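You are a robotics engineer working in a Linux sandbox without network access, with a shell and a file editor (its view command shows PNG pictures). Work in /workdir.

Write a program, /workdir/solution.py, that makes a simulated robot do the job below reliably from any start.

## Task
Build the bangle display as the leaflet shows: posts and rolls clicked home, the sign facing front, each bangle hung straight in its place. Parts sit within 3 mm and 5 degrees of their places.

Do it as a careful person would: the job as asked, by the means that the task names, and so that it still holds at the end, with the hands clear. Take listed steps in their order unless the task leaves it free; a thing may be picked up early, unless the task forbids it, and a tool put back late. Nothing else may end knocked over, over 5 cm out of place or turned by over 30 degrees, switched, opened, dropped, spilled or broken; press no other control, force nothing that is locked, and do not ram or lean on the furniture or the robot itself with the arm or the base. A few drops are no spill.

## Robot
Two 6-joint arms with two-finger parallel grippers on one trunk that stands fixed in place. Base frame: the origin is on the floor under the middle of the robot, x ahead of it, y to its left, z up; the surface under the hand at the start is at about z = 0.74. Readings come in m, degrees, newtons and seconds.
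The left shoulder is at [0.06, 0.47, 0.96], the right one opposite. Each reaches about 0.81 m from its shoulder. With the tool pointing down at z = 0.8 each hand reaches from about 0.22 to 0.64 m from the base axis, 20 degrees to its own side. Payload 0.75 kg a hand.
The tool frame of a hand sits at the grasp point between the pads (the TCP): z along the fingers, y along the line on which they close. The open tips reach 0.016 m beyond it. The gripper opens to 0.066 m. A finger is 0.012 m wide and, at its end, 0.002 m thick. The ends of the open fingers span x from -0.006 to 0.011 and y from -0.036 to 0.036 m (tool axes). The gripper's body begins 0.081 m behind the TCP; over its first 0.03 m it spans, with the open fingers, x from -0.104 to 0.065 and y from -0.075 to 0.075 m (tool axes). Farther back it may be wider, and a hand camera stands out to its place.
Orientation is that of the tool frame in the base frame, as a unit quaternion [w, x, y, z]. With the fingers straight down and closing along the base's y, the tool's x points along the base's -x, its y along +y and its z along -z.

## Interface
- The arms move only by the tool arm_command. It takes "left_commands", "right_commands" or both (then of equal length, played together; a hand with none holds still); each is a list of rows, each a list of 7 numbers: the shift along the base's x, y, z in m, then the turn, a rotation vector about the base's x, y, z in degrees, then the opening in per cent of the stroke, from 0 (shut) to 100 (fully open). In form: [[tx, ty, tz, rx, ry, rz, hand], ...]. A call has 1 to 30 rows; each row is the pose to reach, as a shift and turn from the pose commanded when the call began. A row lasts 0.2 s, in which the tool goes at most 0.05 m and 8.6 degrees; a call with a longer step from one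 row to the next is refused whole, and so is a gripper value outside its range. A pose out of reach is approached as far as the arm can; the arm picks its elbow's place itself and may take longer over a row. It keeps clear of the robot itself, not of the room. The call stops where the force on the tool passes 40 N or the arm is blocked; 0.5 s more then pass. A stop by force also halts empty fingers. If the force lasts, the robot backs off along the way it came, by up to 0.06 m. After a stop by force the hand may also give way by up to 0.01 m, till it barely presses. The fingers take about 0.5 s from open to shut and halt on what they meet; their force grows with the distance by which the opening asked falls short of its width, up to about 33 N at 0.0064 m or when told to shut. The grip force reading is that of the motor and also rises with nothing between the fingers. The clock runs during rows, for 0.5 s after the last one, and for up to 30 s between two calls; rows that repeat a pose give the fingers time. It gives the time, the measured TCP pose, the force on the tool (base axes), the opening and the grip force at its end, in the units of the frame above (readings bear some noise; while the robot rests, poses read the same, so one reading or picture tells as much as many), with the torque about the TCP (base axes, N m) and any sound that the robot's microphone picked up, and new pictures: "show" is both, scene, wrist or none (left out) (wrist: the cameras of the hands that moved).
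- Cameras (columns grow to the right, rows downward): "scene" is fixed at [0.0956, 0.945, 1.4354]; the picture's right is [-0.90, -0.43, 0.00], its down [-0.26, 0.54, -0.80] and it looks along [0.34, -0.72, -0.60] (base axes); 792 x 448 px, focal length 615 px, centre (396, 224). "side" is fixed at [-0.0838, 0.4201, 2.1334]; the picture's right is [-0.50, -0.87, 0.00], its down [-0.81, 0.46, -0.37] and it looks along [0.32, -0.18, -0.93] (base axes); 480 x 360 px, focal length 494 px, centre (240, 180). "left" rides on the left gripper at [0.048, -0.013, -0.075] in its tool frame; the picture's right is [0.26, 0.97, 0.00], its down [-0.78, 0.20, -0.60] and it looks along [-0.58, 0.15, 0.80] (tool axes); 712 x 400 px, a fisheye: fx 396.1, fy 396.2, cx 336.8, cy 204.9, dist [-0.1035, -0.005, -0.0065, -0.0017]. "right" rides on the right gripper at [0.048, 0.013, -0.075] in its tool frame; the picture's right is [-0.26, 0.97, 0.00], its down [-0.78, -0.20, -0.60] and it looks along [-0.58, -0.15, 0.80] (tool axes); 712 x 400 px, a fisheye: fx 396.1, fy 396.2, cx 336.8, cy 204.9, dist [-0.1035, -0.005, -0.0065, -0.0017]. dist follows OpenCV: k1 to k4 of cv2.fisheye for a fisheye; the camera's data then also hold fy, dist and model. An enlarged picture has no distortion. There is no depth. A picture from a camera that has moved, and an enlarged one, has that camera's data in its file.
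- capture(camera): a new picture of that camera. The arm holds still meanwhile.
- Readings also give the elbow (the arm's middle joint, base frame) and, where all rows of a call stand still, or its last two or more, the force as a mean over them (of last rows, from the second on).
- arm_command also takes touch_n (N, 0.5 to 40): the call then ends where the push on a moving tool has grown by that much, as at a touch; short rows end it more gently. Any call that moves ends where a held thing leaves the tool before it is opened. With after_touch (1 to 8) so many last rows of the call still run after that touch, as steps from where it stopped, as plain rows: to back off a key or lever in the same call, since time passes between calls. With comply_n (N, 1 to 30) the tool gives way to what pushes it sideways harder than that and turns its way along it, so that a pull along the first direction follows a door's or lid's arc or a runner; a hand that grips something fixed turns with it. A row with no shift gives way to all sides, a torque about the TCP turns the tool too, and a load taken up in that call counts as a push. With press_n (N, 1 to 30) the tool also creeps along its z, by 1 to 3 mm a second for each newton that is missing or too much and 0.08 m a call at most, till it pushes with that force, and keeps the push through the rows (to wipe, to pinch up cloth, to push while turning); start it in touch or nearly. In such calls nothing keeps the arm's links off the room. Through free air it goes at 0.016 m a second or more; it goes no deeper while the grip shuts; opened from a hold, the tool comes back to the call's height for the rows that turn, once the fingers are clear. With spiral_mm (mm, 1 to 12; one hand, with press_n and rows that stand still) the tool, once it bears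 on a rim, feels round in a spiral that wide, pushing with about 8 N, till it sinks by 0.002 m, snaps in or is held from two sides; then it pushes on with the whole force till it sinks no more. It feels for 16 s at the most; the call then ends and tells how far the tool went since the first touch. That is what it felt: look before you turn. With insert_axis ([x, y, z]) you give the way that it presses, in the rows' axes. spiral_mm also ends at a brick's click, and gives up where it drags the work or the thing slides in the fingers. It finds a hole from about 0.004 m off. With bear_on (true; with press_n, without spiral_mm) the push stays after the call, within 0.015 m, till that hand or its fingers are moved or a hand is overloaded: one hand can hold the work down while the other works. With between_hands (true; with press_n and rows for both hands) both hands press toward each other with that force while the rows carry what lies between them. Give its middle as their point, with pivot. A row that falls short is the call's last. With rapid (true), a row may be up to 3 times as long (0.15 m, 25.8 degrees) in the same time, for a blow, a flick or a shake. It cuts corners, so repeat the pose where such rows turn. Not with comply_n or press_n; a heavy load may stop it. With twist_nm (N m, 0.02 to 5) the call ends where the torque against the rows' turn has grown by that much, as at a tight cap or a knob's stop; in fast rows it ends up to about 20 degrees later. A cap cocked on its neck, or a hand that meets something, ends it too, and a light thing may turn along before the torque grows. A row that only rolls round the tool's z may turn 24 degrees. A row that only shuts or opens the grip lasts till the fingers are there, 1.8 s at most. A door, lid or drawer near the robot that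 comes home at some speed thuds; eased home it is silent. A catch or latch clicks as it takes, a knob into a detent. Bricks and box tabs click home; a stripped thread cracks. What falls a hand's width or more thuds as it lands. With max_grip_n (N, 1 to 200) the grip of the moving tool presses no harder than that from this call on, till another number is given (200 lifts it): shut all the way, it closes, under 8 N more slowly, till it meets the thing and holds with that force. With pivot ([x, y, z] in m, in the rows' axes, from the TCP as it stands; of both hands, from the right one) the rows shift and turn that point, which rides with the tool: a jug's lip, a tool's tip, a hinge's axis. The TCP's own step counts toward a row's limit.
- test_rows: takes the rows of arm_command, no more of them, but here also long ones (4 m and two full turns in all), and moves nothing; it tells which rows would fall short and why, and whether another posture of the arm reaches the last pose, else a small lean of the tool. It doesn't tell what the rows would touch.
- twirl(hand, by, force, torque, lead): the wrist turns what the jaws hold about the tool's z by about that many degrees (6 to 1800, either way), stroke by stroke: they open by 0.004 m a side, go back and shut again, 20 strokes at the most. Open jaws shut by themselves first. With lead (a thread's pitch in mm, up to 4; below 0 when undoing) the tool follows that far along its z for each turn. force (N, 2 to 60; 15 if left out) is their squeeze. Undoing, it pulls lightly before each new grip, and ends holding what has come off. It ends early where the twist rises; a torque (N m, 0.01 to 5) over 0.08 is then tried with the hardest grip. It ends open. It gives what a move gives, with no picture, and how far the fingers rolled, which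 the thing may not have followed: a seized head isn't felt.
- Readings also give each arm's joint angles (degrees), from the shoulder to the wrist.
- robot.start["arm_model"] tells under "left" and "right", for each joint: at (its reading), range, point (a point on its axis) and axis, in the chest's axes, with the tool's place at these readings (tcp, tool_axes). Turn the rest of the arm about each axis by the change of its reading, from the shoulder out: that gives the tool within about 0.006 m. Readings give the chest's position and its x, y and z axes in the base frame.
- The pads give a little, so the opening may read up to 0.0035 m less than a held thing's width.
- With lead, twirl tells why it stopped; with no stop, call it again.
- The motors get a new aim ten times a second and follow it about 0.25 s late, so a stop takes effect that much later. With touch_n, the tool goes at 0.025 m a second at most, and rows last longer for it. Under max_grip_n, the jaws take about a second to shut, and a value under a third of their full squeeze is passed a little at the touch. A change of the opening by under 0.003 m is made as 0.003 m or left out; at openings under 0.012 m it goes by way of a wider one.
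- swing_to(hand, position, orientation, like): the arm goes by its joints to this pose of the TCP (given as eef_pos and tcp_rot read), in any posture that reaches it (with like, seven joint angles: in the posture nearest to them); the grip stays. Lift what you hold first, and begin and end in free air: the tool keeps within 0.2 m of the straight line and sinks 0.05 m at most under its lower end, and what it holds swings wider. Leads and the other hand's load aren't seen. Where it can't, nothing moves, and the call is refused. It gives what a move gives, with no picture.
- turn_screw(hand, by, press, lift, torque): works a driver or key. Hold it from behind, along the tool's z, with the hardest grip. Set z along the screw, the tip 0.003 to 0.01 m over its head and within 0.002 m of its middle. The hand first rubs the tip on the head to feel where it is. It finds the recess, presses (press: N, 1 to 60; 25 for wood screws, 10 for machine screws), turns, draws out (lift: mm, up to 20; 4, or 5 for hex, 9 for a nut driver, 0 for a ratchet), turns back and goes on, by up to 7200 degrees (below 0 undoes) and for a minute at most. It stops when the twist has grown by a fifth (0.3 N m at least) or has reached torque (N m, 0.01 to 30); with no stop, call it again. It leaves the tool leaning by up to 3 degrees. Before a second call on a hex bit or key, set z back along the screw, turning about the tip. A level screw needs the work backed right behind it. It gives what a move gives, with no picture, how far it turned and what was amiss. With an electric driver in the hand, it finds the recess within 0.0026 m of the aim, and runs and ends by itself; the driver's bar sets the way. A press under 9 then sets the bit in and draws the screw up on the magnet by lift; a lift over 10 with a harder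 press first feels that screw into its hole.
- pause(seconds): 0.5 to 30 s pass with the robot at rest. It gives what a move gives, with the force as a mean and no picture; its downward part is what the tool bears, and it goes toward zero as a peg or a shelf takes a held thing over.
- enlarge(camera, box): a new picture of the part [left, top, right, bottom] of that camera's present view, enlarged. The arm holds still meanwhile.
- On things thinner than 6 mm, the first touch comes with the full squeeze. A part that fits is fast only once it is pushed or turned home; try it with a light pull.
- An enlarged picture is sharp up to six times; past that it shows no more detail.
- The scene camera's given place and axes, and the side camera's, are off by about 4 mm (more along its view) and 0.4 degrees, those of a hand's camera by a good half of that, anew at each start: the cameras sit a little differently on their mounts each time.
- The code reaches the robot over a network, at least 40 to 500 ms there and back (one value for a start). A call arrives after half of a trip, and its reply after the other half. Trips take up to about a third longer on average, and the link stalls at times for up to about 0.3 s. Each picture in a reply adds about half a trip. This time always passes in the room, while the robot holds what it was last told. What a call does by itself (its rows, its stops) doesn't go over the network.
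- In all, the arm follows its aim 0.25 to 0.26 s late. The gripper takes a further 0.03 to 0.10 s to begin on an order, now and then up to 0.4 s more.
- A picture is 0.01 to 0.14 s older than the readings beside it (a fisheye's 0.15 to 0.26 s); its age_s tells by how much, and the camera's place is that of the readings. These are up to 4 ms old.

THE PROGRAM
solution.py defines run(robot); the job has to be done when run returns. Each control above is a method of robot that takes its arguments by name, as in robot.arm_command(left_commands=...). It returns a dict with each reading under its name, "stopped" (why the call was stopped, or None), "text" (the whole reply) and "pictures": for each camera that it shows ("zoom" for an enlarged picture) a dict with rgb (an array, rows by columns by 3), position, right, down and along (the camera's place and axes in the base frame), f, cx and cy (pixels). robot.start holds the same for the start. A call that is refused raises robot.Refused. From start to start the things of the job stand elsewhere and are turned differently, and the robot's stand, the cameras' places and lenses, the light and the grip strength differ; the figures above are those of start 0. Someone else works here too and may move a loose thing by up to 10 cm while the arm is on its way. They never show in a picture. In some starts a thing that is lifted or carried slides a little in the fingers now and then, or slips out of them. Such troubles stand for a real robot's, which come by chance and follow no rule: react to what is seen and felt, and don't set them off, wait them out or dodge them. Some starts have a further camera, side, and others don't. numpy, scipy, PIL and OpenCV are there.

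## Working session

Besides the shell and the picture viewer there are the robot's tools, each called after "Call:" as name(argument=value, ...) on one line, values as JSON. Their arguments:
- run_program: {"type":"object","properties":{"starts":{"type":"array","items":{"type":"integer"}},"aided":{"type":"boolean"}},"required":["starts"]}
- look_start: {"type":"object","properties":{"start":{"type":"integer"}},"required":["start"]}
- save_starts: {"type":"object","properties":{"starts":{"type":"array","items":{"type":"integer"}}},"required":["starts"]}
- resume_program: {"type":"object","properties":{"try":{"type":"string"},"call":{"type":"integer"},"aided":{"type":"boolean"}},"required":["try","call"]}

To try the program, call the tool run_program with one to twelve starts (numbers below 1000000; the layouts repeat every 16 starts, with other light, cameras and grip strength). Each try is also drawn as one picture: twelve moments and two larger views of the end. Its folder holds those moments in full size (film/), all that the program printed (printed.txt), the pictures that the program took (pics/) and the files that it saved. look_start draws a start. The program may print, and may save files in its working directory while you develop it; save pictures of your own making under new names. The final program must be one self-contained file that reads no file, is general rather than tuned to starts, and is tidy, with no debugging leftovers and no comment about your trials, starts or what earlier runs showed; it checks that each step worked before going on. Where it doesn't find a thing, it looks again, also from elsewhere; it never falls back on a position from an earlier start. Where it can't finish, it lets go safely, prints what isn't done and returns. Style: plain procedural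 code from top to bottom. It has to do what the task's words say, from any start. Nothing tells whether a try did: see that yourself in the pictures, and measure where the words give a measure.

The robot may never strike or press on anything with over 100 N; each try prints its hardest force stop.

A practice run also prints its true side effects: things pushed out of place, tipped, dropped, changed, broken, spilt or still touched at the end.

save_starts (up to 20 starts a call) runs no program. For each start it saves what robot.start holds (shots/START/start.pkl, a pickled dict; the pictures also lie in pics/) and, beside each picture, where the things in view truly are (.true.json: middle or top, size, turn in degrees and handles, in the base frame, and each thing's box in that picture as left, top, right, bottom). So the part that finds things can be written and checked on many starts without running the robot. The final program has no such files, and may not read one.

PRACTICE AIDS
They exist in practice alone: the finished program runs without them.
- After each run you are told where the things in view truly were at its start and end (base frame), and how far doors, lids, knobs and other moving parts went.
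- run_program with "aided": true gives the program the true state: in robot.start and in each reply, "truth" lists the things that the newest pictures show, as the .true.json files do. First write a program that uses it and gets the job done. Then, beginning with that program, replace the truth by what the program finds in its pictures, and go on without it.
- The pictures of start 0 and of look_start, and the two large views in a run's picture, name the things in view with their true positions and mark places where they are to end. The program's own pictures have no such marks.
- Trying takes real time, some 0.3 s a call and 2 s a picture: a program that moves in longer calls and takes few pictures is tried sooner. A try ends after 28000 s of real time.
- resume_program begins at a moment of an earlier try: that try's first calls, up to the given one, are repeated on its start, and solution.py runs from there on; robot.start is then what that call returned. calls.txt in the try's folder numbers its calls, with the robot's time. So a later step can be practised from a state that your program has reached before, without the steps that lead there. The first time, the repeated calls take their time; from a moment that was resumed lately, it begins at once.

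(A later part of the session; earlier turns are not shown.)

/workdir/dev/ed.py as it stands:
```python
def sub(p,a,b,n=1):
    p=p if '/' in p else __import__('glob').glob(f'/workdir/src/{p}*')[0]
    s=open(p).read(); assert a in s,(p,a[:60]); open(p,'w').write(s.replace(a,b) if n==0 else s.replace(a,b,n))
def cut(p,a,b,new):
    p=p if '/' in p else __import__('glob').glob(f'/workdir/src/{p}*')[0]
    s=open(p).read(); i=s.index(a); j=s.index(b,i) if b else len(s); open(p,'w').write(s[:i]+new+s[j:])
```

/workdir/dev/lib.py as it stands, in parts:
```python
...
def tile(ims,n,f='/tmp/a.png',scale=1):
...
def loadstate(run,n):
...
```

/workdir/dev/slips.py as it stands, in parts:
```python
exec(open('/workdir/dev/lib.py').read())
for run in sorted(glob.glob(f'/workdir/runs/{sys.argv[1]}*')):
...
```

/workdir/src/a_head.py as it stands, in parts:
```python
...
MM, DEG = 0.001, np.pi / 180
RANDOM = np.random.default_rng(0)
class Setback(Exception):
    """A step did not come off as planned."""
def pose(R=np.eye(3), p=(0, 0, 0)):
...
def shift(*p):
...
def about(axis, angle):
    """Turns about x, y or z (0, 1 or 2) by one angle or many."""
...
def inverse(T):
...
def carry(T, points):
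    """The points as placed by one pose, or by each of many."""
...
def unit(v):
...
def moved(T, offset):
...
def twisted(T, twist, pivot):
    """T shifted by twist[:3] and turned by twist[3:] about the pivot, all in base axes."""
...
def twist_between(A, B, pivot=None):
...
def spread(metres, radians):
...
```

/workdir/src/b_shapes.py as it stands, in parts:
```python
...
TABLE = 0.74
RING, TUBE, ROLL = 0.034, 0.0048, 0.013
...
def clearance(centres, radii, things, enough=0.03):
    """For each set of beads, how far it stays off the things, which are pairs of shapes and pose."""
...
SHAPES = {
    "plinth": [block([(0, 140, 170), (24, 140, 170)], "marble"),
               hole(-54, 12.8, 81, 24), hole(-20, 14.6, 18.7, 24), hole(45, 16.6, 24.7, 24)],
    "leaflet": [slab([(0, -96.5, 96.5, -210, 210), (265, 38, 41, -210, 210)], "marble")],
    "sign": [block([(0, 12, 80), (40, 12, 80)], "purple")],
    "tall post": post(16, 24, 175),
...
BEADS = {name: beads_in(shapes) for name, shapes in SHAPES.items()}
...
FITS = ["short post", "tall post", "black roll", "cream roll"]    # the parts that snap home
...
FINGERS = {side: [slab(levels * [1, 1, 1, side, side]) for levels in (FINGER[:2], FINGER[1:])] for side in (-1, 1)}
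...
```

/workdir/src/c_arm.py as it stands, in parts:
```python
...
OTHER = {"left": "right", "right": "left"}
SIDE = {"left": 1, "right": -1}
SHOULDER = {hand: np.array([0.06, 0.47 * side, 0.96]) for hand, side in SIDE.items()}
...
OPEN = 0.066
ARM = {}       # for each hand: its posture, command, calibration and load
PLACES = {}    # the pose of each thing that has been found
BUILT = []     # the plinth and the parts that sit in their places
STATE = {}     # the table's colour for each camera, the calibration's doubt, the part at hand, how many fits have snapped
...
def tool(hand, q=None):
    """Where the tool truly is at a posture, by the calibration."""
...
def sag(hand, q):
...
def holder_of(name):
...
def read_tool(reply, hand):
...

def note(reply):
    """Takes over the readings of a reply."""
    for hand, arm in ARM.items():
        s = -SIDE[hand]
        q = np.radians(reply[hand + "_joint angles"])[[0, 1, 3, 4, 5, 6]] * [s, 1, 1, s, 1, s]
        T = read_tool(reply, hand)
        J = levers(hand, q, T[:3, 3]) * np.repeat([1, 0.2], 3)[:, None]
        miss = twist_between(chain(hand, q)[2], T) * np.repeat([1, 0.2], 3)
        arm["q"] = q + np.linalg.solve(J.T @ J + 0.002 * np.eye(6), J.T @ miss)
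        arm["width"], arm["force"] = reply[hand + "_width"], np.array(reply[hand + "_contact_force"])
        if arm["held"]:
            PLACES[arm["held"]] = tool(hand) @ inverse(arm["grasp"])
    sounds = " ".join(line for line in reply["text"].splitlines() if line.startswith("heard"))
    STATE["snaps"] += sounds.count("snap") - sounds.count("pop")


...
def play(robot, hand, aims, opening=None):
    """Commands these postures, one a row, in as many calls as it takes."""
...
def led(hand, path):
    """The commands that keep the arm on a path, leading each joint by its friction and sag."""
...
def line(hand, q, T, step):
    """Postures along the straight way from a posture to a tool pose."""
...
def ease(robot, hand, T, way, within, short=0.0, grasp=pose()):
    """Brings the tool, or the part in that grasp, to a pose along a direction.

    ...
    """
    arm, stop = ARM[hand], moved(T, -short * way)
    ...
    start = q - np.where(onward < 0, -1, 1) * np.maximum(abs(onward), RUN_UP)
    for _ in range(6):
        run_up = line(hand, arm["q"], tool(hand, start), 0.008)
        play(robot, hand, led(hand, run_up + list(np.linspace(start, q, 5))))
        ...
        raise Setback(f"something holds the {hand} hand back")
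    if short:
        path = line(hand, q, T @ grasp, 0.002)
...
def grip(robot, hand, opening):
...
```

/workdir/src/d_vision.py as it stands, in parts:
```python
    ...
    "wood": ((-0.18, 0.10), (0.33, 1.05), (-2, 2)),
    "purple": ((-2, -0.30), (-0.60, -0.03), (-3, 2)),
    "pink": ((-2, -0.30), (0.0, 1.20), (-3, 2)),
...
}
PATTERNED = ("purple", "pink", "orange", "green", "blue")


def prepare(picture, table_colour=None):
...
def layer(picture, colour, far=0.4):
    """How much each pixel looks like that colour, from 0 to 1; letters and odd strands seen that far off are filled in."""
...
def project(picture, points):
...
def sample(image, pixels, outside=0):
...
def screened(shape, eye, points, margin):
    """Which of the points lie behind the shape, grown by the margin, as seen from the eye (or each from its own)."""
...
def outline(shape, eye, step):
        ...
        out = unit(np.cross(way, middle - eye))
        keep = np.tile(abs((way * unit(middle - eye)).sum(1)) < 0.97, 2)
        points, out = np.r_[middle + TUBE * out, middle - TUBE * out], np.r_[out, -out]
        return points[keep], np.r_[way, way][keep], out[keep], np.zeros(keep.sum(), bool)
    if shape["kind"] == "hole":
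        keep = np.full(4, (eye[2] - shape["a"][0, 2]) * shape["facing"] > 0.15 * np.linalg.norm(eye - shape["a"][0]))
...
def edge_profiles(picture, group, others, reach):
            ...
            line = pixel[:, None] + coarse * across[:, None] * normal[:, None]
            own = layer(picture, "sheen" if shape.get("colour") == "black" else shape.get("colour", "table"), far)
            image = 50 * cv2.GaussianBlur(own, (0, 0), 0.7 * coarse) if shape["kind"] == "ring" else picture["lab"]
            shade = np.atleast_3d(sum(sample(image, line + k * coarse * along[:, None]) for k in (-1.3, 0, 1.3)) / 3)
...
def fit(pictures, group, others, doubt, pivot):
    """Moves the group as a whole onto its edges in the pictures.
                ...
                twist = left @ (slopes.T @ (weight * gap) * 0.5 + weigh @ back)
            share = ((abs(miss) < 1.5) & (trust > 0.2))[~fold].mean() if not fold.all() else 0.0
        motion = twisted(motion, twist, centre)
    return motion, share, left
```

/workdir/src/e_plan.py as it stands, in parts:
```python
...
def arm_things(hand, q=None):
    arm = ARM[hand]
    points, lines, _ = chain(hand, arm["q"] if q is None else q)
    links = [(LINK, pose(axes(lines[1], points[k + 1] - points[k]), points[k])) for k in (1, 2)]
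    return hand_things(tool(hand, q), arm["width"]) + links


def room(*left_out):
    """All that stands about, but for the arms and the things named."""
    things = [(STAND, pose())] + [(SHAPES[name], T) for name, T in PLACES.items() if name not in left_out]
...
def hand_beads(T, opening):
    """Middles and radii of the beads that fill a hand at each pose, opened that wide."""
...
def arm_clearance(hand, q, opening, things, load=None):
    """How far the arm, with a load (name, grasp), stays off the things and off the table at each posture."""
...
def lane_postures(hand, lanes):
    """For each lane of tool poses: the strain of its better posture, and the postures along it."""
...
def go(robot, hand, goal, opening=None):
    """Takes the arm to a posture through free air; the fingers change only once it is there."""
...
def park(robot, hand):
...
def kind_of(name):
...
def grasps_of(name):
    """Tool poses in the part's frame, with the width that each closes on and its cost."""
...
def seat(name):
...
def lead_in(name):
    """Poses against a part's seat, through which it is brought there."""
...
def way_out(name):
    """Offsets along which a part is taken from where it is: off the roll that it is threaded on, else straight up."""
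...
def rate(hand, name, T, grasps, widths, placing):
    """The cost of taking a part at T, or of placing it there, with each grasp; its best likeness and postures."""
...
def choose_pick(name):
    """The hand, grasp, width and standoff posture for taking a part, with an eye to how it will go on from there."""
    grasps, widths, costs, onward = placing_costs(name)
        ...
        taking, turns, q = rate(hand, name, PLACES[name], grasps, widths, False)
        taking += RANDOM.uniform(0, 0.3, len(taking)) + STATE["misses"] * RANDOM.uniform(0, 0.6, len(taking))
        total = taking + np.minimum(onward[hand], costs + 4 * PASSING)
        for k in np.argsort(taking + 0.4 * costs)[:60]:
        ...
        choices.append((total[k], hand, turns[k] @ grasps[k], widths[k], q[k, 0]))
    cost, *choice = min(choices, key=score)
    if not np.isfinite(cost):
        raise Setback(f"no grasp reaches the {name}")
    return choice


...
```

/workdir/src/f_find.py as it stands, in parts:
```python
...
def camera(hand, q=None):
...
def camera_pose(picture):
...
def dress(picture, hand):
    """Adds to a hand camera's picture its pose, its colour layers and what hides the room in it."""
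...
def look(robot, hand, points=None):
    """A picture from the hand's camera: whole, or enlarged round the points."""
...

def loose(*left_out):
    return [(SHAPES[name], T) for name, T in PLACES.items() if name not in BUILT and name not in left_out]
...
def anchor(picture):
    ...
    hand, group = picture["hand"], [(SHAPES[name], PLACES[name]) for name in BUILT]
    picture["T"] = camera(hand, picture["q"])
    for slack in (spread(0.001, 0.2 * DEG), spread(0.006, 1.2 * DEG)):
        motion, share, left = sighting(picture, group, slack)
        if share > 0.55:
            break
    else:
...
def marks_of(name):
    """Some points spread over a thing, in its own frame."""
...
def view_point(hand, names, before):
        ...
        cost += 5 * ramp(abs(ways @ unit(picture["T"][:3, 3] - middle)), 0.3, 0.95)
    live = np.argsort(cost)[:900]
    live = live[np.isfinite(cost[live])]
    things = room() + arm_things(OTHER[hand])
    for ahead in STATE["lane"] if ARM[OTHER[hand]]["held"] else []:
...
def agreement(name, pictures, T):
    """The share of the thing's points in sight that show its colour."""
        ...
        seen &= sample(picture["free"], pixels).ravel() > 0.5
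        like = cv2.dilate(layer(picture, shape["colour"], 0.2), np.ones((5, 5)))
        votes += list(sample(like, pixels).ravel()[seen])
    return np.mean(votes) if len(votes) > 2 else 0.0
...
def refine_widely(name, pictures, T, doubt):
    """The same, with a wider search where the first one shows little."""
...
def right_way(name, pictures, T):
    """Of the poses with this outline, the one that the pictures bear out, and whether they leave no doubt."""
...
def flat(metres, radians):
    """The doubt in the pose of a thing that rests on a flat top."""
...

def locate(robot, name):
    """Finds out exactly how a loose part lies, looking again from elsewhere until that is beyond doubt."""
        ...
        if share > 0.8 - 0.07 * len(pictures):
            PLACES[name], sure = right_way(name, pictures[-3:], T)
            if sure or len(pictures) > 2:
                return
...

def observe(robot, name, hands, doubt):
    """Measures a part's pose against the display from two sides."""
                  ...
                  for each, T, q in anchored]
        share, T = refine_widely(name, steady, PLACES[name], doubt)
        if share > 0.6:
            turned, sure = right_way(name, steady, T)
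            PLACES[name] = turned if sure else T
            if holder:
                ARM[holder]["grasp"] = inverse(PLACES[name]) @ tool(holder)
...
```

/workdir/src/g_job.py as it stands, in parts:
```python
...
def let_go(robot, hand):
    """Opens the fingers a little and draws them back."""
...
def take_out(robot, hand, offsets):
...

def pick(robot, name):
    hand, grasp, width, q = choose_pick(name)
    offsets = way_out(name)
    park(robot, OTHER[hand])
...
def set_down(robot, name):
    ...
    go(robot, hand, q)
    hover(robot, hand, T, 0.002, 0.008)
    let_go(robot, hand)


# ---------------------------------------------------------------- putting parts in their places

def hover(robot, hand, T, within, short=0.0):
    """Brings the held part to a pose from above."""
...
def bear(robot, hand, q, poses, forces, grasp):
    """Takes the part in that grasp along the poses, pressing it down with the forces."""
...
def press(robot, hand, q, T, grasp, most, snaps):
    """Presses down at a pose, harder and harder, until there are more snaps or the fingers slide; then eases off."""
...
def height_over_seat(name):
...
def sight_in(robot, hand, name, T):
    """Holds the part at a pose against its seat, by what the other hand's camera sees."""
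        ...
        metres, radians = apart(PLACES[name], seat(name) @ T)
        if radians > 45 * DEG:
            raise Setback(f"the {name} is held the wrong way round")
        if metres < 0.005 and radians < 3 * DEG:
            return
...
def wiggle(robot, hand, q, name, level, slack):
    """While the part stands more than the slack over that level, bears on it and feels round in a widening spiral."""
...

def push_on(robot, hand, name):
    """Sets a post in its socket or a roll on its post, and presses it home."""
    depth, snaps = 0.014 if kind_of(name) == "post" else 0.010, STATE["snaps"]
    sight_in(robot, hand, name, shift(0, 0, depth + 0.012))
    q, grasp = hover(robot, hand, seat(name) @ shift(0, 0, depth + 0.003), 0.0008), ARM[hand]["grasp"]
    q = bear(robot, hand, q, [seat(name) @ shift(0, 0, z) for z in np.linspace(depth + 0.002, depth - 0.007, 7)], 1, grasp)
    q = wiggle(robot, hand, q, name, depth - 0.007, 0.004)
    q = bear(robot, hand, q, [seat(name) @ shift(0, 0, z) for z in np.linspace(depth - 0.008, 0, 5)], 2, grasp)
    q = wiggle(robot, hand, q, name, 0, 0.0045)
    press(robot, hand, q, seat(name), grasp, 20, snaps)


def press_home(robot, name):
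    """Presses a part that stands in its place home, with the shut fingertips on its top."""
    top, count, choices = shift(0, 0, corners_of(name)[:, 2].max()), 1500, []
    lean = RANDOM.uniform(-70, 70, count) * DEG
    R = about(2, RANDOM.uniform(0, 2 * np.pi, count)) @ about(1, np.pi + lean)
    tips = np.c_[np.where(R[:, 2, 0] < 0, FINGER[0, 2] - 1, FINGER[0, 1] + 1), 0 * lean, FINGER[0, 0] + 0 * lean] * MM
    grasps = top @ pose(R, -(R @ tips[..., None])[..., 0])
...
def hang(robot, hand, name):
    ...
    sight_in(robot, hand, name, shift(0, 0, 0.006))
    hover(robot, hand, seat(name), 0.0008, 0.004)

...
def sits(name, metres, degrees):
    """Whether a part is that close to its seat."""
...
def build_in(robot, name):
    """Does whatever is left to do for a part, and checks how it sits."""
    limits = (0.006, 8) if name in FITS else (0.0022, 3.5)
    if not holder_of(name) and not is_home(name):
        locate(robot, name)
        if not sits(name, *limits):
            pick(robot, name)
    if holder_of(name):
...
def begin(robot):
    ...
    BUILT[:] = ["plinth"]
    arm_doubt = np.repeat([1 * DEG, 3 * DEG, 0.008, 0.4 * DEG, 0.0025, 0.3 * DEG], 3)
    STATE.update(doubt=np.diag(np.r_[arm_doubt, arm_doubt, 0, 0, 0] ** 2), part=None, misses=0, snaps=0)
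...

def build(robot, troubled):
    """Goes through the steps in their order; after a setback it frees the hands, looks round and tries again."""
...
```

```bash
cd /workdir && cp -r src /tmp/src_013 && cat > /tmp/e1.py <<'EOF'
import sys; sys.path.insert(0,'/workdir/dev')
from ed import *
# ---- arms
sub('c','''    arm = ARM[hand]
    note(reply)
    if reply["stopped"]:
        arm["aim"], arm["adrift"] = arm["q"], True
    for each in ARM.values():
        if each["held"] and each["width"] < 0.003:
            each["held"], name = None, each["held"]
''','''    note(reply)
    for arm in ARM.values() if reply["stopped"] else []:
        arm["aim"], arm["adrift"] = arm["q"], True
    for arm in ARM.values():
        if arm["held"] and arm["width"] < 0.003:
            arm["held"], name = None, arm["held"]
''')
cut('c','    for _ in range(6):\n        run_up','    if short:','''    for count in range(10):
        run_up = line(hand, arm["q"], tool(hand, start), 0.008)
        play(robot, hand, led(hand, run_up + list(np.linspace(start, q, 5))))
        miss, slack = twist_between(tool(hand) @ inverse(grasp), stop), within * (1 + count / 10)
        metres = np.linalg.norm(miss[:3] - 0.3 * way * (miss[:3] @ way))
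        if miss[:3] @ way > 0.009 or metres < slack and np.linalg.norm(miss[3:]) < (0.2 + 500 * slack) * DEG:
            break
        arm["trim"] = (arm["trim"] + max(0.7 - 0.07 * count, 0.3) * (q - arm["q"])).clip(-DEG, DEG)
    if metres > within + 0.003:
        raise Setback(f"something holds the {hand} hand back")
''')
# ---- vision
sub('d','''    "purple": (''','''    "pale": ((-0.22, 0.10), (0.18, 1.05), (-2, 2)),
    "purple": (''')
sub('d','''PATTERNED = ("purple", "pink", "orange", "green", "blue")
''','''PATTERNED = ("purple", "pink", "orange", "green", "blue")
IN_GLARE = {"black": "sheen", "wood": "pale"}
''')
sub('d','''            own = layer(picture, "sheen" if shape.get("colour") == "black" else shape.get("colour", "table"), far)
''','''            colour = shape.get("colour", "table")
            own = layer(picture, IN_GLARE.get(colour, colour), far)
''')
sub('d','''        keep = np.tile(abs((way * unit(middle - eye)).sum(1)) < 0.97, 2)
        points, out = np.r_[middle + TUBE * out, middle - TUBE * out], np.r_[out, -out]
''','''        keep = np.tile(abs((way * unit(middle - eye)).sum(1)) < 0.97, 2)
        points, out = np.r_[middle + TUBE * out, middle - TUBE * out], np.r_[out, -out]
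        keep &= ~screened(shape, eye, 2 * (points + 0.005 * out) - eye, 0)
''')
sub('d','''            share = ((abs(miss) < 1.5) & (trust > 0.2))[~fold].mean() if not fold.all() else 0.0
''','''            share = np.average((abs(miss) < 1.5) & (trust > 0.2), weights=np.where(fold, 0.3, 1))
''')
# ---- finding
sub('f','''    picture["T"] = camera(hand, picture["q"])
    for slack in''','''    picture["T"] = camera(hand, picture["q"])
    marks = np.concatenate([carry(PLACES[name], marks_of(name)) for name in BUILT])
    if sample(picture["free"], project(picture, marks)).sum() < 3.5:
        return False
    for slack in''')
sub('f','''    live = np.argsort(cost)[:900]
    live = live[np.isfinite(cost[live])]
''','''    live = np.argsort(cost)[:np.isfinite(cost).sum()]
''')
sub('f','''def loose(*left_out):''','''def fit_mount(hand, picture):
    """Corrects the camera's place on the hand by the fingertips in its picture; returns the doubt that is left."""
    arm = ARM[hand]
    picture = dict(dress(picture, hand), T=arm["mount"], screens=[], free=np.ones(picture["rgb"].shape[:2], np.float32))
    tips = [(FINGERS[side][:1], shift(0, side * arm["width"] / 2, 0)) for side in (-1, 1)]
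    motion, share, _ = fit([picture], tips, [], spread(0.003, 0.2 * DEG), arm["mount"][:3, 3])
    if share < 0.4:
        return 0.003
    arm["mount"] = inverse(motion) @ arm["mount"]
    return 0.0008


def loose(*left_out):''')
sub('f','''        like = cv2.dilate(layer(picture, shape["colour"], 0.2), np.ones((5, 5)))
''','''        like = cv2.dilate(layer(picture, "pale" if shape["colour"] == "wood" else shape["colour"], 0.2), np.ones((5, 5)))
''')
sub('f','''def locate(robot, name):''','''def height_of(name, T):
    """How far a part's lowest point is over the table."""
    return (carry(T, BEADS[name][:, :3])[:, 2] - BEADS[name][:, 3]).min() - TABLE


def locate(robot, name):''')
sub('f','''            PLACES[name], sure = right_way(name, pictures[-3:], T)
''','''            T, sure = right_way(name, pictures[-3:], T)
            PLACES[name] = moved(T, -height_of(name, T) * Z) if height_of(name, T) < 0.007 else T
''')
sub('f','''def observe(robot, name, hands, doubt):''','''def swivelled(name, pictures):
    """The pose that the pictures bear out best if a held part has swivelled between the pads."""
    T = tool(holder_of(name))
    poses = [twisted(PLACES[name], np.r_[0, 0, 0, angle * DEG * T[:3, 1]], carry(T, (0.004, 0, 0.008)))
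             for angle in range(-104, 105, 8)]
    return max(poses, key=lambda U: agreement(name, pictures, U))


def observe(robot, name, hands, doubt):''')
sub('f','''        share, T = refine_widely(name, steady, PLACES[name], doubt)
        if share > 0.6:
''','''        share, T = refine_widely(name, steady, PLACES[name], doubt)
        if holder and share < 0.6:
            share, T = refine_widely(name, steady, swivelled(name, steady), doubt)
        if share > 0.6:
''')
# ---- planning
sub('e','''        taking += RANDOM.uniform(0, 0.3, len(taking)) + STATE["misses"] * RANDOM.uniform(0, 0.6, len(taking))
''','''        taking += 0.7 * STATE["misses"] * np.sin(np.nan_to_num(q[:, 0]) @ RANDOM.normal(size=6) + RANDOM.uniform(0, 7)) ** 2
''')
sub('e','''    cost, *choice = min(choices, key=score)
    if not np.isfinite(cost):
        raise Setback(f"no grasp reaches the {name}")
    return choice
''','''    cost, *choice = min(choices, key=score)
    return choice if np.isfinite(cost) else None
''')
sub('e','''    """The hand, grasp, width and standoff posture for taking a part, with an eye to how it will go on from there."""''',
'''    """The hand, grasp, width and standoff posture for taking a part, with an eye to how it will go on; or nothing."""''')
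s=open('/workdir/src/e_plan.py').read()
s=s.rstrip('\n')+'''


def hooks(name, hand, stroke):
    """The best cost, tool pose and posture above it from which the shut fingers take a lying part along that stroke."""
    own, beads, count = [(SHAPES[name], PLACES[name])], carry(PLACES[name], BEADS[name][:, :3]), 20000
    x, y, _ = beads.mean(0) - SHOULDER[hand]
    heading, lean, spin = RANDOM.uniform((-30, 0, -180), (30, 72, 180), (count, 3)).T * DEG
    R = about(2, np.arctan2(y, x) + heading) @ about(1, np.pi - lean) @ about(2, spin)
    tips = beads[RANDOM.integers(len(beads), size=count)] + RANDOM.uniform(-0.024, 0.024, (count, 3))
    tips[:, 2] = TABLE + RANDOM.uniform(0.004, 0.02, count)
    T = pose(R, tips - R @ (0.004, 0, 0.015))
    cost, q = lane_postures(hand, np.stack([T, moved(T, 0.05 * Z), moved(T, stroke), moved(T, stroke + 0.05 * Z)], 1))
    live = np.argsort(cost)[:min(2500, np.isfinite(cost).sum())]
    for k, things in ((0, room()), (1, room()), (2, room(name))):
        live = live[np.minimum(*arm_clearance(hand, q[live, k], 0, things)) > 0.0025] if len(live) else live
    if not len(live):
        return np.inf, None, None
    hold = np.min([clearance(*hand_beads(moved(T[live], far * unit(stroke)), 0), own) for far in (0.012, 0.018, 0.024)], 0)
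    aside = abs((tips[live] - beads.mean(0)) @ np.cross(Z, unit(stroke)))
    cost = np.where(hold < -0.004, 0.4 * cost[live] + 500 * hold + 60 * aside, np.inf)
    return cost.min(), T[live[cost.argmin()]], q[live[cost.argmin()], 1]


def choose_shove(name):
    """The hand, stroke, tool pose and posture above it for sliding a part over the table to where it can be taken."""
    grasps, widths, costs = grasps_of(name)
    choices = []
    for stroke in about(2, (np.arange(12) + RANDOM.uniform()) * 30 * DEG) @ X * 0.07:
        T = moved(PLACES[name], stroke)
        swept = carry(PLACES[name], BEADS[name][:, :3]) + np.linspace(0.3, 1.1, 5)[:, None, None] * stroke
        if clearance(swept, BEADS[name][:, 3], room(name)).min() > 0.002:
            far = min(np.linalg.norm(T[:3, 3] - SHOULDER[hand]) for hand in SIDE)
            after = min(np.min(costs + rate(hand, name, T, grasps, widths, False)[0]) for hand in SIDE)
            for hand in SIDE:
                cost, start, q = hooks(name, hand, stroke)
                choices.append((cost + min(after, 20) + 100 * abs(far - 0.55), hand, stroke, start, q))
    cost, *choice = min(choices, key=score, default=(np.inf,))
    if not np.isfinite(cost):
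        raise Setback(f"no hand reaches the {name}")
    return choice

'''
open('/workdir/src/e_plan.py','w').write(s)
# ---- job
cut('g','def pick(robot, name):','    offsets = way_out(name)','''def shove(robot, name):
    """Slides a part that no grasp reaches over the table with the shut fingers."""
    hand, stroke, start, q = choose_shove(name)
    park(robot, OTHER[hand])
    go(robot, hand, q, OPEN)
    share, T = refine_widely(name, [look(robot, hand)], PLACES[name], flat(0.003, 2 * DEG))
    if share < 0.55:
        raise Setback(f"the {name} is not where it was")
    start = T @ inverse(PLACES[name]) @ start
    grip(robot, hand, 0)
    ease(robot, hand, start, -Z, 0.002, 0.015)
    take_out(robot, hand, [stroke, 0.9 * stroke + 0.05 * Z])
    PLACES[name] = moved(T, 0.7 * stroke)
    park(robot, hand)


def pick(robot, name):
    for _ in range(3):
        choice = choose_pick(name)
        if choice:
            break
        shove(robot, name)
        locate(robot, name)
    else:
        raise Setback(f"no grasp reaches the {name}")
    hand, grasp, width, q = choice
''')
sub('g','''    hover(robot, hand, T, 0.002, 0.008)
    let_go(robot, hand)
''','''    try:
        hover(robot, hand, T, 0.002, 0.008)
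    finally:
        let_go(robot, hand)
''')
sub('g','''        if radians > 45 * DEG:
            raise Setback(f"the {name} is held the wrong way round")
''','''        if radians > 20 * DEG:
            raise Setback(f"the {name} sits askew in the fingers")
''')
cut('g','def push_on(robot, hand, name):','def press_home','''def push_on(robot, hand, name):
    """Sets a post in its socket or a roll on its post, sighting anew where it meets the rim, and presses it home."""
    depth, snaps = 0.014 if kind_of(name) == "post" else 0.010, STATE["snaps"]
    sight_in(robot, hand, name, lead_in(name)[0])
    for _ in range(5):
        sight_in(robot, hand, name, shift(0, 0, depth + 0.012))
        q, grasp = hover(robot, hand, seat(name) @ shift(0, 0, depth + 0.003), 0.0008), ARM[hand]["grasp"]
        lane = [seat(name) @ shift(0, 0, z) for z in np.r_[np.linspace(0.002, -0.007, 7) + depth, np.linspace(depth - 0.008, 0, 5)]]
        q = bear(robot, hand, q, lane[:7], 1, grasp)
        if height_over_seat(name) < 0.74 * depth:
            q = bear(robot, hand, q, lane[7:], 2, grasp)
            if height_over_seat(name) < 0.0065:
                return press(robot, hand, q, seat(name), grasp, 20, snaps)
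        take_out(robot, hand, [0.012 * Z])
    raise Setback(f"the {name} does not go in")


''')
sub('g','''    hover(robot, hand, seat(name), 0.0008, 0.004)''','''    hover(robot, hand, seat(name), 0.0008, 0.003)''')
sub('g','''    limits = (0.006, 8) if name in FITS else (0.0022, 3.5)
''','''    limits = np.array((0.006, 8) if name in FITS else (0.0022, 3.5))
''')
sub('g','''        if not sits(name, *limits):
            pick(robot, name)''','''        if not sits(name, *0.7 * limits):
            pick(robot, name)''')
cut('g','    arm_doubt = np.repeat','def build(robot','''    STATE.update(part=None, misses=0, snaps=0)
    for hand in SIDE:
        mount = inverse(read_tool(robot.start, hand)) @ camera_pose(robot.start["pictures"][hand])
        ARM[hand] = dict(offsets=np.zeros(6), base=pose(), mount=mount, trim=np.zeros(6), way=np.zeros(6),
                         opening=OPEN, held=None, grasp=None, adrift=True)
    note(robot.start)
    doubts = []
    for hand, arm in ARM.items():
        arm["aim"] = arm["q"] - sag(hand, arm["q"])
        doubts += [DEG, 3 * DEG, 0.008, 0.4 * DEG, fit_mount(hand, robot.start["pictures"][hand]), 0.3 * DEG]
        dress(robot.start["pictures"][hand], hand)
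    STATE["doubt"] = np.diag(np.repeat(doubts + [0], 3) ** 2)


''')
EOF
python3 /tmp/e1.py && dev/mk && grep -n "wiggle" src/*.py; grep -h "bear 2" runs/013*/log.txt | sed 's/  */ /g' | awk '{print}' | grep " 2 5 " | cut -c1-120 | head -60
```

```text
src/g_job.py:146:    q = wiggle(robot, hand, q, "sign", 0, 0.0025)
src/g_job.py:150:def wiggle(robot, hand, q, name, level, slack):
 97 bear 2 5 part-seat [-0.42 0.24 1.72]mm [-0.12 0.12 0.55]deg F[-2.4 3.9 6.8] w16.8
181 bear 2 5 part-seat [-1.08 -0.31 1.55]mm [-0.2 0.24 0.2 ]deg F[-3.4 6.2 7.3] w22.9
223 bear 2 5 part-seat [-0.29 -0.46 1.2 ]mm [-0.13 -0.01 -0.46]deg F[-0.2 0.8 8. ] w24.3
268 bear 2 5 part-seat [-0.57 -0.48 1.24]mm [-0.19 -0.22 -0.08]deg F[1.9 1.3 5.2] w24.6
246 bear 2 5 part-seat [ 0.09 -0.17 1.97]mm [-0.65 0.64 0.34]deg F[-1.8 4.3 5.8] w16.7
422 bear 2 5 part-seat [-0.53 -0.09 1.34]mm [ 0.47 0.73 -0.21]deg F[-3.9 -7.2 4.8] w23.0
463 bear 2 5 part-seat [-0.06 0.52 1.45]mm [-0.1 -0.19 -0.1 ]deg F[-0.2 -1.6 3.7] w24.6
533 bear 2 5 part-seat [ 0.24 -0.43 1.83]mm [ 0.06 -0.22 0.09]deg F[4.9 2.1 8.7] w24.6
103 bear 2 5 part-seat [ 1.01 -1.06 5.42]mm [-0.95 -0.12 0.55]deg F[-2.1 3.4 7. ] w16.8
201 bear 2 5 part-seat [-0.03 0.5 1.84]mm [ 1.17 0.66 -0.67]deg F[-6.8 -9.3 5.3] w23.0
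244 bear 2 5 part-seat [-0.05 0.4 1.6 ]mm [-0.28 -0.03 0.45]deg F[-0.5 0.1 5. ] w24.6
302 bear 2 5 part-seat [-0.33 -0.36 1.49]mm [-0.04 -0.18 0.03]deg F[2.1 2.6 4.4] w24.6
319 bear 2 5 part-seat [-1.15 0.56 1.25]mm [-0.57 0.62 0.88]deg F[-0.1 -1.8 6.2] w16.7
413 bear 2 5 part-seat [-0.29 -0.88 1.54]mm [ 0.33 0.44 -0.34]deg F[-1.7 -1.1 6.3] w22.9
448 bear 2 5 part-seat [ 0.85 -0.12 1.22]mm [-0.4 0.01 0.55]deg F[-3.5 4. 6.4] w24.8
506 bear 2 5 part-seat [-0.19 -0.17 1.41]mm [-0.31 0.13 0.19]deg F[3.8 3.5 6.3] w24.5
 95 bear 2 5 part-seat [-1.79 -2.56 2.39]mm [-0.73 0.41 0.1 ]deg F[-6.3 5.9 8.2] w16.7
153 bear 2 5 part-seat [ 1.33 -1.57 2.21]mm [-1.23 0.16 0.52]deg F[-3.3 2.5 3.8] w23.0
193 bear 2 5 part-seat [-1.15 -1.26 2.03]mm [-0.08 0.19 -0.2 ]deg F[-2.2 2.2 5.6] w24.6
259 bear 2 5 part-seat [-1.5 -0.25 0.39]mm [ 0.21 -0.44 -0.37]deg F[ 4.7 -0.4 6.8] w24.6
118 bear 2 5 part-seat [-0.01 0.39 1.95]mm [-0.92 0.51 0.36]deg F[-5.8 6.5 7. ] w16.8
176 bear 2 5 part-seat [ 3.31 0.31 11.01]mm [-0.75 -0.42 0.36]deg F[-3.9 4.5 7.1] w22.8
199 bear 2 5 part-seat [-0.49 0.7 1.55]mm [-0.59 0.6 0.57]deg F[-0.7 0.8 4.4] w22.8
241 bear 2 5 part-seat [-0.24 0.45 0.9 ]mm [0.06 0.05 0.06]deg F[-3.8 2. 3.7] w24.6
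307 bear 2 5 part-seat [-0.99 0.61 2.64]mm [ 0.39 -0.54 0.1 ]deg F[ 0.8 -2.3 4.1] w24.6
 92 bear 2 5 part-seat [0.11 0.45 1.77]mm [-0.56 0. 0.89]deg F[-5. 6.5 8.4] w16.8
149 bear 2 5 part-seat [-0.73 -2.91 2.38]mm [-0.77 0.51 0.24]deg F[-4.9 5.1 7.4] w22.9
199 bear 2 5 part-seat [0.29 0.22 2.38]mm [-0.65 -0.03 0.35]deg F[-3.4 2.8 6.4] w24.6
246 bear 2 5 part-seat [ 0.08 -0.11 1.13]mm [-0.42 -0.62 -0.03]deg F[1. 2.5 5.7] w24.6
 95 bear 2 5 part-seat [-0.58 -0.46 1.45]mm [-0.63 0.49 0.37]deg F[-1.9 1.9 5.6] w17.0
137 bear 2 5 part-seat [-0.97 0.83 2.14]mm [ 0.54 0.54 -0.54]deg F[-4.3 -6.5 5. ] w22.9
200 bear 2 5 part-seat [ 0.82 -0.02 1.6 ]mm [-0.1 -0.02 0.01]deg F[ 0.5 -1.7 5. ] w24.6
278 bear 2 5 part-seat [ 0.07 -0.39 1.26]mm [-0.15 -0.12 0.03]deg F[ 1.2 -1.2 5.5] w24.6
 89 bear 2 5 part-seat [ 0.34 -1.03 2.42]mm [-0.38 0.08 0.63]deg F[-2.3 2.9 8.1] w16.8
149 bear 2 5 part-seat [ 0.4 -0.2 1.49]mm [-0.25 0.07 0.47]deg F[-3.6 4.3 5.9] w22.7
189 bear 2 5 part-seat [ 0.6 -0.72 2.73]mm [-0.28 -0.03 0.14]deg F[-3.8 3.4 9.8] w24.5
296 bear 2 5 part-seat [ 0.5 -0.61 3.73]mm [ 0.26 0.37 -0.51]deg F[1.6 2.2 4.5] w24.5
 90 bear 2 5 part-seat [0.02 0.41 1.02]mm [-0.22 0.16 0.38]deg F[-2.3 4.5 6.9] w16.9
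146 bear 2 5 part-seat [-0.47 -0.96 1.75]mm [-0.46 0.45 0.26]deg F[-4.5 6.4 5.3] w22.9
184 bear 2 5 part-seat [-0.12 0.27 1.69]mm [-0.44 0.04 0.42]deg F[-1.5 4.6 6. ] w24.6
260 bear 2 5 part-seat [ 0.21 -0.05 0.94]mm [ 0.19 0.27 -0.14]deg F[1.9 4.2 4.3] w24.7
 85 bear 2 5 part-seat [-0.25 0.08 1.39]mm [-0.74 0.47 0.87]deg F[-6.9 8.6 7.7] w16.8
135 bear 2 5 part-seat [-1.42 0.79 2.28]mm [ 0.83 0.66 -0.33]deg F[ 0. -0.1 5.4] w22.9
 81 bear 2 5 part-seat [-0.06 -0.37 2.36]mm [-0.78 0.4 0.36]deg F[-4.7 6.5 8.5] w16.9
131 bear 2 5 part-seat [-1.77 0.25 1.49]mm [ 0.46 0.57 -0.61]deg F[-0.9 -2.3 6. ] w23.0
168 bear 2 5 part-seat [0.13 0.46 1.36]mm [ 0.08 -0.27 -0.13]deg F[1.3 0.3 6. ] w24.5
227 bear 2 5 part-seat [-0.48 -0.38 1.77]mm [-0.2 -0.25 0.31]deg F[-1.6 -1.1 3.9] w24.5
```

```bash
cd /workdir && cat dev/lib.py dev/plan_test.py dev/ov.py; ls runs | tail -14; ls runs/013_start98*/ | grep state
```

```text
import sys,glob,json,pickle
for f in sorted(glob.glob('/workdir/src/*.py')): exec(compile(open(f).read(),f,'exec'))
from PIL import Image
np.set_printoptions(suppress=True,linewidth=200,precision=2)
def campose(c): return pose(Rotation.from_matrix(np.array([c['right'],c['down'],c['along']]).T).as_matrix(),c['position'])
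def rd(r,h):
    w,x,y,z=r[h+'_tcp_rot']; return pose(Rotation.from_quat([x,y,z,w]).as_matrix(),r[h+'_eef_pos'])
def loadpic(f):
    c=json.load(open(f[:-4]+'.json')); c['rgb']=cv2.imread(f)[...,::-1].copy(); c['T']=campose(c); prepare(c); c['free']=np.ones(c['rgb'].shape[:2],np.float32); c['screens']=[]; return c
def truth(s):
    th={}
    for c in ['scene','side','left','right']:
        for t in json.load(open(f'/workdir/shots/{s}/pics/000_{c}.true.json'))['things']: th[t['name']]=t
    return th
def draw(im,c,group,col=(255,0,0),k=1,others=[]):
    f=edge_profiles(c,group,others,2)
    if f:
      for u in (f[1]+.5)*k-.5:
        x,y=int(round(u[0])),int(round(u[1]))
        if 0<=x<im.shape[1]-1 and 0<=y<im.shape[0]-1: im[y:y+1+(k>1),x:x+1+(k>1)]=col
def finger_free(c,Ttool,w,grow=7):
    m=np.zeros(c['rgb'].shape[:2],np.uint8)
    for s in fingers(w):
        P=(s['a'][:,None]+np.linspace(0,1,6)[:,None]*(s['b']-s['a'])[:,None]).reshape(-1,3)
        cv2.fillConvexPoly(m,cv2.convexHull(project(c,carry(Ttool,P)).clip(-2000,2000).astype(np.int32)),1)
    if 'dist' in c:
        yy,xx=np.mgrid[:m.shape[0],:m.shape[1]]; m[np.hypot(xx-c['cx'],yy-c['cy'])>365]=1
    return 1-cv2.dilate(m,np.ones((2*grow+1,)*2)).astype(np.float32)
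def tile(ims,n,f='/tmp/a.png',scale=1):
    h=max(i.shape[0] for i in ims); w=max(i.shape[1] for i in ims)
    ims=[np.pad(i,((0,h-i.shape[0]),(0,w-i.shape[1]),(0,0))) for i in ims]; ims+=[ims[0]*0]*(-len(ims)%n)
    im=np.vstack([np.hstack(ims[k:k+n]) for k in range(0,len(ims),n)])
    if scale!=1: im=cv2.resize(im,None,fx=scale,fy=scale,interpolation=cv2.INTER_AREA)
    Image.fromarray(im).save(f)
def true_pose(t):
    n=t['name']; c=np.array(t['centre']); Rz=lambda a:turn(Z*a*DEG); y=t['yaw']
    if 'bangle' in n: return [pose(turn(X*np.pi/2),c)]
    if 'plinth' in n: return [pose(Rz(y+90),c-Z*.012)]
    if 'sign' in n: return [pose(Rz(y+90),c-Z*.02)]
    if 'post' in n:
        R=Rz(y+90)@turn(Y*np.pi/2); return [pose(Q,c-Q[:,2]*t['size'][2]/2) for Q in (R,Rz(180)@R)]
    R=Rz(y+90); Rs=[R] if t['tilt']<40 else [R@turn(Y*s*t['tilt']*DEG) for s in(1,-1)]
    return [pose(Q,c-Q[:,2]*.019) for Q in Rs]
import gzip
def loadlook(run,n):
    f=glob.glob(f'/workdir/runs/{run}*/look{n:03d}.pkl')[0]
    c,A,P,B,S=pickle.load(gzip.open(f))
    for d,e in ((ARM,A),(PLACES,P),(STATE,S)): d.clear(); d.update(e)
    BUILT[:]=B; c['free']=c['free'].astype(np.float32); c['screens']=arm_things(OTHER[c['hand']]); prepare(c,S.get((c['hand'],'table'))); return c
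def loadstate(run,n):
    _,A,P,B,S=pickle.load(gzip.open(glob.glob(f'/workdir/runs/{run}*/state{n:03d}.pkl')[0]))
    for d,e in ((ARM,A),(PLACES,P),(STATE,S)): d.clear(); d.update(e)
    BUILT[:]=B
    for v in STATE.values():
        if isinstance(v,dict) and 'free' in v: v['free']=v['free'].astype(np.float32)
exec(open('dev/lib.py').read())
import time
def init():
    for h in SIDE: ARM[h]=dict(q=PARK[h].copy(),offsets=np.zeros(6),base=pose(),width=OPEN,held=None,grasp=None,opening=OPEN)
    PLACES.clear(); STATE.update(misses=0); BUILT[:]=["plinth"]
if __name__=='__main__':
  for s in map(int,sys.argv[1:]):
    init(); th=truth(s)
    for n,t in th.items():
        if n=='leaflet': PLACES[n]=pose(turn(Z*(t['yaw']+90)*DEG),np.array(t['centre'])*[1,1,0]+Z*.74); continue
        m={'marble plinth':'plinth','name sign':'sign'}.get(n,n); Ts=true_pose(t); PLACES[m]=Ts[0]
        if 'post' in n: PLACES[m]=max(Ts,key=lambda T:T[1,2]*(1 if 'short' in n else -1))
    print('== start',s,PLACES['plinth'][:2,3])
    for n in STEPS:
        t0=time.time(); txt=''
        try:
            h,g,w,q=choose_pick(n); T=PLACES[n]@g; txt=f'pick {h[0]} z{T[:3,2]} q{(q/DEG).round().astype(int)} at{(g[:3,3]*1e3).round()}'; ARM[h].update(grasp=g,width=w)
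            for k in range(3):
                c,tu,q=rate(h,n,seat(n),g[None],np.array([w]),True)
                if np.isfinite(c[0]) and c[0]<6: break
                r=choose_pass(n,h)
                if not r:
                    P,qq=choose_rest(n,h); PLACES[n]=P; txt+=f' DOWN({c[0]:.1f}) {P[:3,3]} x{P[:3,0]} z{P[:3,2]}'; ARM[h]['width']=OPEN; h,g,w,q=choose_pick(n); ARM[h].update(grasp=g,width=w); continue
                g,w,qa,qb=r; ARM[h]['width']=OPEN; h=OTHER[h]; ARM[h].update(grasp=g,width=w); txt+=f' PASS({c[0]:.1f})'
            T=seat(n)@tu[0]@g; txt+=f' | place {h[0]} c{c[0]:.1f} z{T[:3,2]} y{T[:3,1]} at{((T[:3,3]-seat(n)[:3,3])*1e3).round()} q{(q[0,0]/DEG).round().astype(int)}'; ARM[h]['width']=OPEN
        except Setback as e: txt+=' FAIL '+str(e)
        PLACES[n]=seat(n); BUILT.append(n); print(n[:7].ljust(7),txt.replace('  ',' '),'%.1fs'%(time.time()-t0))
import sys,glob,cv2,numpy as np
ims=[cv2.imread(glob.glob(f'/workdir/runs/{sys.argv[1]}/o{t}*.jpg')[-1]) for t in sys.argv[2:]]
ims=[cv2.resize(i,None,fx=min(712/i.shape[1]*(2 if i.shape[1]>1000 else 1),1),fy=min(712/i.shape[1]*(2 if i.shape[1]>1000 else 1),1),interpolation=cv2.INTER_AREA) for i in ims]
rows=[];cur=[]
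for i in ims:
    if sum(c.shape[1] for c in cur)+i.shape[1]>1440: rows.append(cur);cur=[]
    cur.append(i)
rows.append(cur); out=[]
for r in rows:
    h=max(i.shape[0] for i in r); im=np.hstack([np.pad(i,((0,h-i.shape[0]),(0,0),(0,0))) for i in r]); out.append(np.pad(im,((0,0),(0,1440-im.shape[1]),(0,0))))
cv2.imwrite('/tmp/a.png',np.vstack(out))
012_start11
012_start3
013_start100
013_start101
013_start103
013_start104
013_start107
013_start108
013_start109
013_start110
013_start96
013_start97
013_start98
013_start99
state000.pkl
state021.pkl
state023.pkl
state033.pkl
state034.pkl
state062.pkl
state063.pkl
state072.pkl
state074.pkl
state101.pkl
state103.pkl
state112.pkl
state114.pkl
state147.pkl
state149.pkl
state169.pkl
state172.pkl
state192.pkl
state195.pkl
state215.pkl
state218.pkl
state238.pkl
state241.pkl
state262.pkl
state265.pkl
state285.pkl
state288.pkl
state308.pkl
state311.pkl
state331.pkl
state334.pkl
state354.pkl
state357.pkl
```

```bash
cd /workdir && grep -h "bear 2 42" -A2 runs/01[23]*/log.txt | grep bear | sed 's/  */ /g' | cut -c1-110 | head -50; dev/lg 013_start98 140 200 "anchor|refine" | head -40
```

```text
 57 bear 2 42 part-seat [-0.92 0.17 -0.1 ]mm [0.27 0.24 0.05]deg F[-4.8 4.1 5.1] w10.8
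 58 bear 0 5 part-seat [-0.71 -0.14 -0.09]mm [0.28 0.25 0.05]deg F[-5.7 6.1 1.4] w10.8
132 bear 2 42 part-seat [0.51 1.53 1.18]mm [ 0.58 -0.73 -0.35]deg F[-7.1 4.3 5.8] w10.9
133 bear 0 5 part-seat [0.65 0.64 1.1 ]mm [-0.2 -0.28 -0.26]deg F[-5. 5.1 4.2] w10.9
 57 bear 2 42 part-seat [-0.01 0.04 2.42]mm [ 0.19 0.41 -0.17]deg F[-5.1 8.6 3.2] w10.9
 58 bear 0 5 part-seat [ 0.44 -0.66 1.41]mm [ 0.19 0.26 -0.16]deg F[-7.2 11.3 0.7] w10.9
 54 bear 2 42 part-seat [0.07 0.67 1.18]mm [ 0.54 -0.05 -0.71]deg F[-6.8 9.4 7.3] w10.9
 55 bear 0 5 part-seat [0.42 0.69 0.79]mm [ 0.36 0.04 -0.5 ]deg F[-4.3 5.2 4.1] w10.9
 49 bear 2 42 part-seat [0.54 1.26 2.16]mm [ 0.28 -0.05 -0.38]deg F[-4.9 7.6 7.5] w10.8
 50 bear 0 5 part-seat [0.86 1.53 1.07]mm [ 0.31 -0.04 -0.37]deg F[-5.3 9.5 6.8] w10.8
 61 bear 2 42 part-seat [-0.01 1.03 1.72]mm [ 0.19 -0.39 -0.62]deg F[-4.4 2.8 5.3] w10.8
 62 bear 0 5 part-seat [0.21 0.33 1.52]mm [-0.16 -0.16 -0.45]deg F[-2.9 5.8 5.5] w10.8
 50 bear 2 42 part-seat [1.53 1.81 2.01]mm [ 0.08 -0.18 0.12]deg F[-4.4 8. 6. ] w10.9
 51 bear 0 5 part-seat [1.65 1.67 1.76]mm [-0.03 0.04 0.05]deg F[-1.5 6.8 6.2] w10.9
 51 bear 2 42 part-seat [-0.14 1.18 1.48]mm [ 0.47 -0.75 -0.82]deg F[-6.5 3.9 8.8] w10.8
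 52 bear 0 5 part-seat [0.07 0.5 1.22]mm [ 0.03 -0.24 -0.73]deg F[-12.7 8.7 7.4] w10.8
 79 bear 2 42 part-seat [ 1.16 1.84 -0.59]mm [ 0.94 -0.82 -0.26]deg F[-7.4 3.7 7.4] w10.8
 80 bear 0 5 part-seat [ 1.65 0.97 -0.13]mm [-0.14 -0.72 0.37]deg F[0.4 1.8 0.9] w10.8
 54 bear 2 42 part-seat [0. 0.72 0.81]mm [ 0.29 -0.05 -0.45]deg F[-4. 3.6 3.9] w10.8
 55 bear 0 5 part-seat [0.17 0.19 0.16]mm [ 0.36 -0.32 -0.58]deg F[-2.9 4.5 3.2] w10.8
 48 bear 2 42 part-seat [-0.97 -1.6 0.53]mm [-0.65 -0.7 0.94]deg F[-9.3 -8.2 8.6] w10.9
 49 bear 0 5 part-seat [-1.02 -1.3 0.74]mm [-0.24 -0.04 0.83]deg F[-5.4 -6.6 5.3] w10.9
 51 bear 2 42 part-seat [-0.78 0.47 1.62]mm [0.13 0.14 0.16]deg F[-2.1 2.2 8.2] w10.9
 52 bear 0 5 part-seat [-0.46 0.36 1.62]mm [ 0.13 -0.05 0.3 ]deg F[-3.2 3.1 6. ] w10.9
 54 bear 2 42 part-seat [-0.21 -0.81 2.3 ]mm [ 0.17 0.14 -0.34]deg F[-7.8 7. 5.4] w10.9
 55 bear 0 5 part-seat [ 0.29 -0.58 2.1 ]mm [ 0.25 -0.01 -0.63]deg F[-3.3 5.3 2.9] w10.9
 51 bear 2 42 part-seat [0.63 2.05 1.94]mm [ 0.51 -0.56 -0.46]deg F[-5.3 4.8 6.9] w10.8
 52 bear 0 5 part-seat [0.88 1.56 1.45]mm [ 0.18 -0.37 -0.44]deg F[-5.8 6.4 3.7] w10.8
 47 bear 2 42 part-seat [-0.07 0.58 2.04]mm [ 0.07 -0.16 -0.25]deg F[-4.4 5.2 4.3] w10.8
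 48 bear 0 5 part-seat [0.23 0.1 1.98]mm [ 0.01 -0.29 -0.46]deg F[-4.5 7.6 4. ] w10.8
147 observed tall post [0.04 0.03 0.91]mm [0.11 -0.14 -0.7]deg truth ([0.599, 0.0, 0.838], 89.0, 0)
147 build_in black roll t=406
147 locate black roll t=406
149 located black roll [694. 167. 755.] err [-16. 19. -1.] z [-0.98 0.18 0.03] o149_017
149 pick black roll t=409
149 SETBACK no grasp reaches the black roll
149 free_hands t=409
152 survey t=424
169 found black roll [782. 122. 759.] [45. -13. 6.]
169 build_in black roll t=459
169 locate black roll t=459
172 located black roll [741. 200. 751.] err [4. 65. -2.] z [-0. -0.02 1.] o172_018
172 pick black roll t=468
172 SETBACK no grasp reaches the black roll
172 free_hands t=468
175 survey t=484
192 found black roll [741. 200. 751.] [4. 65. -2.]
192 build_in black roll t=518
192 locate black roll t=518
195 located black roll [735. 141. 754.] err [-2. 6. 1.] z [-0.97 0.22 0.02] o195_019
195 pick black roll t=527
195 SETBACK no grasp reaches the black roll
195 free_hands t=527
198 survey t=542
```

```bash
cd /workdir && cat > /tmp/e2.py <<'EOF'
import sys; sys.path.insert(0,'/workdir/dev')
from ed import *
cut('g','    q = wiggle(robot, hand, q, "sign"','def push_on','''    if height_over_seat("sign") > 0.005:
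        raise Setback("the sign does not go in")
    bear(robot, hand, q, [seat("sign")] * 5, [4, 6, 6, 3, 0], grasp)


''')
EOF
python3 /tmp/e2.py; python3 dev/ov.py 013_start98 149 172 195; cat > /tmp/t.py <<'EOF'
exec(open('dev/lib.py').read())
import time
loadstate('013_start98',195); STATE['misses']=0
n='black roll'
print(choose_pick(n))
t=time.time()
h,stroke,T,q=choose_shove(n); print(time.time()-t,h,stroke,T,q/DEG, (T[:3,3]-PLACES[n][:3,3])*1e3)
EOF
python3 /tmp/t.py
```

```text
NoneTraceback (most recent call last):
  File "/tmp/t.py", line 7, in <module>
    h,stroke,T,q=choose_shove(n); print(time.time()-t,h,stroke,T,q/DEG, (T[:3,3]-PLACES[n][:3,3])*1e3)
                 ~~~~~~~~~~~~^^^
  File "/workdir/src/e_plan.py", line 378, in choose_shove
    raise Setback(f"no hand reaches the {name}")
Setback: no hand reaches the black roll
```

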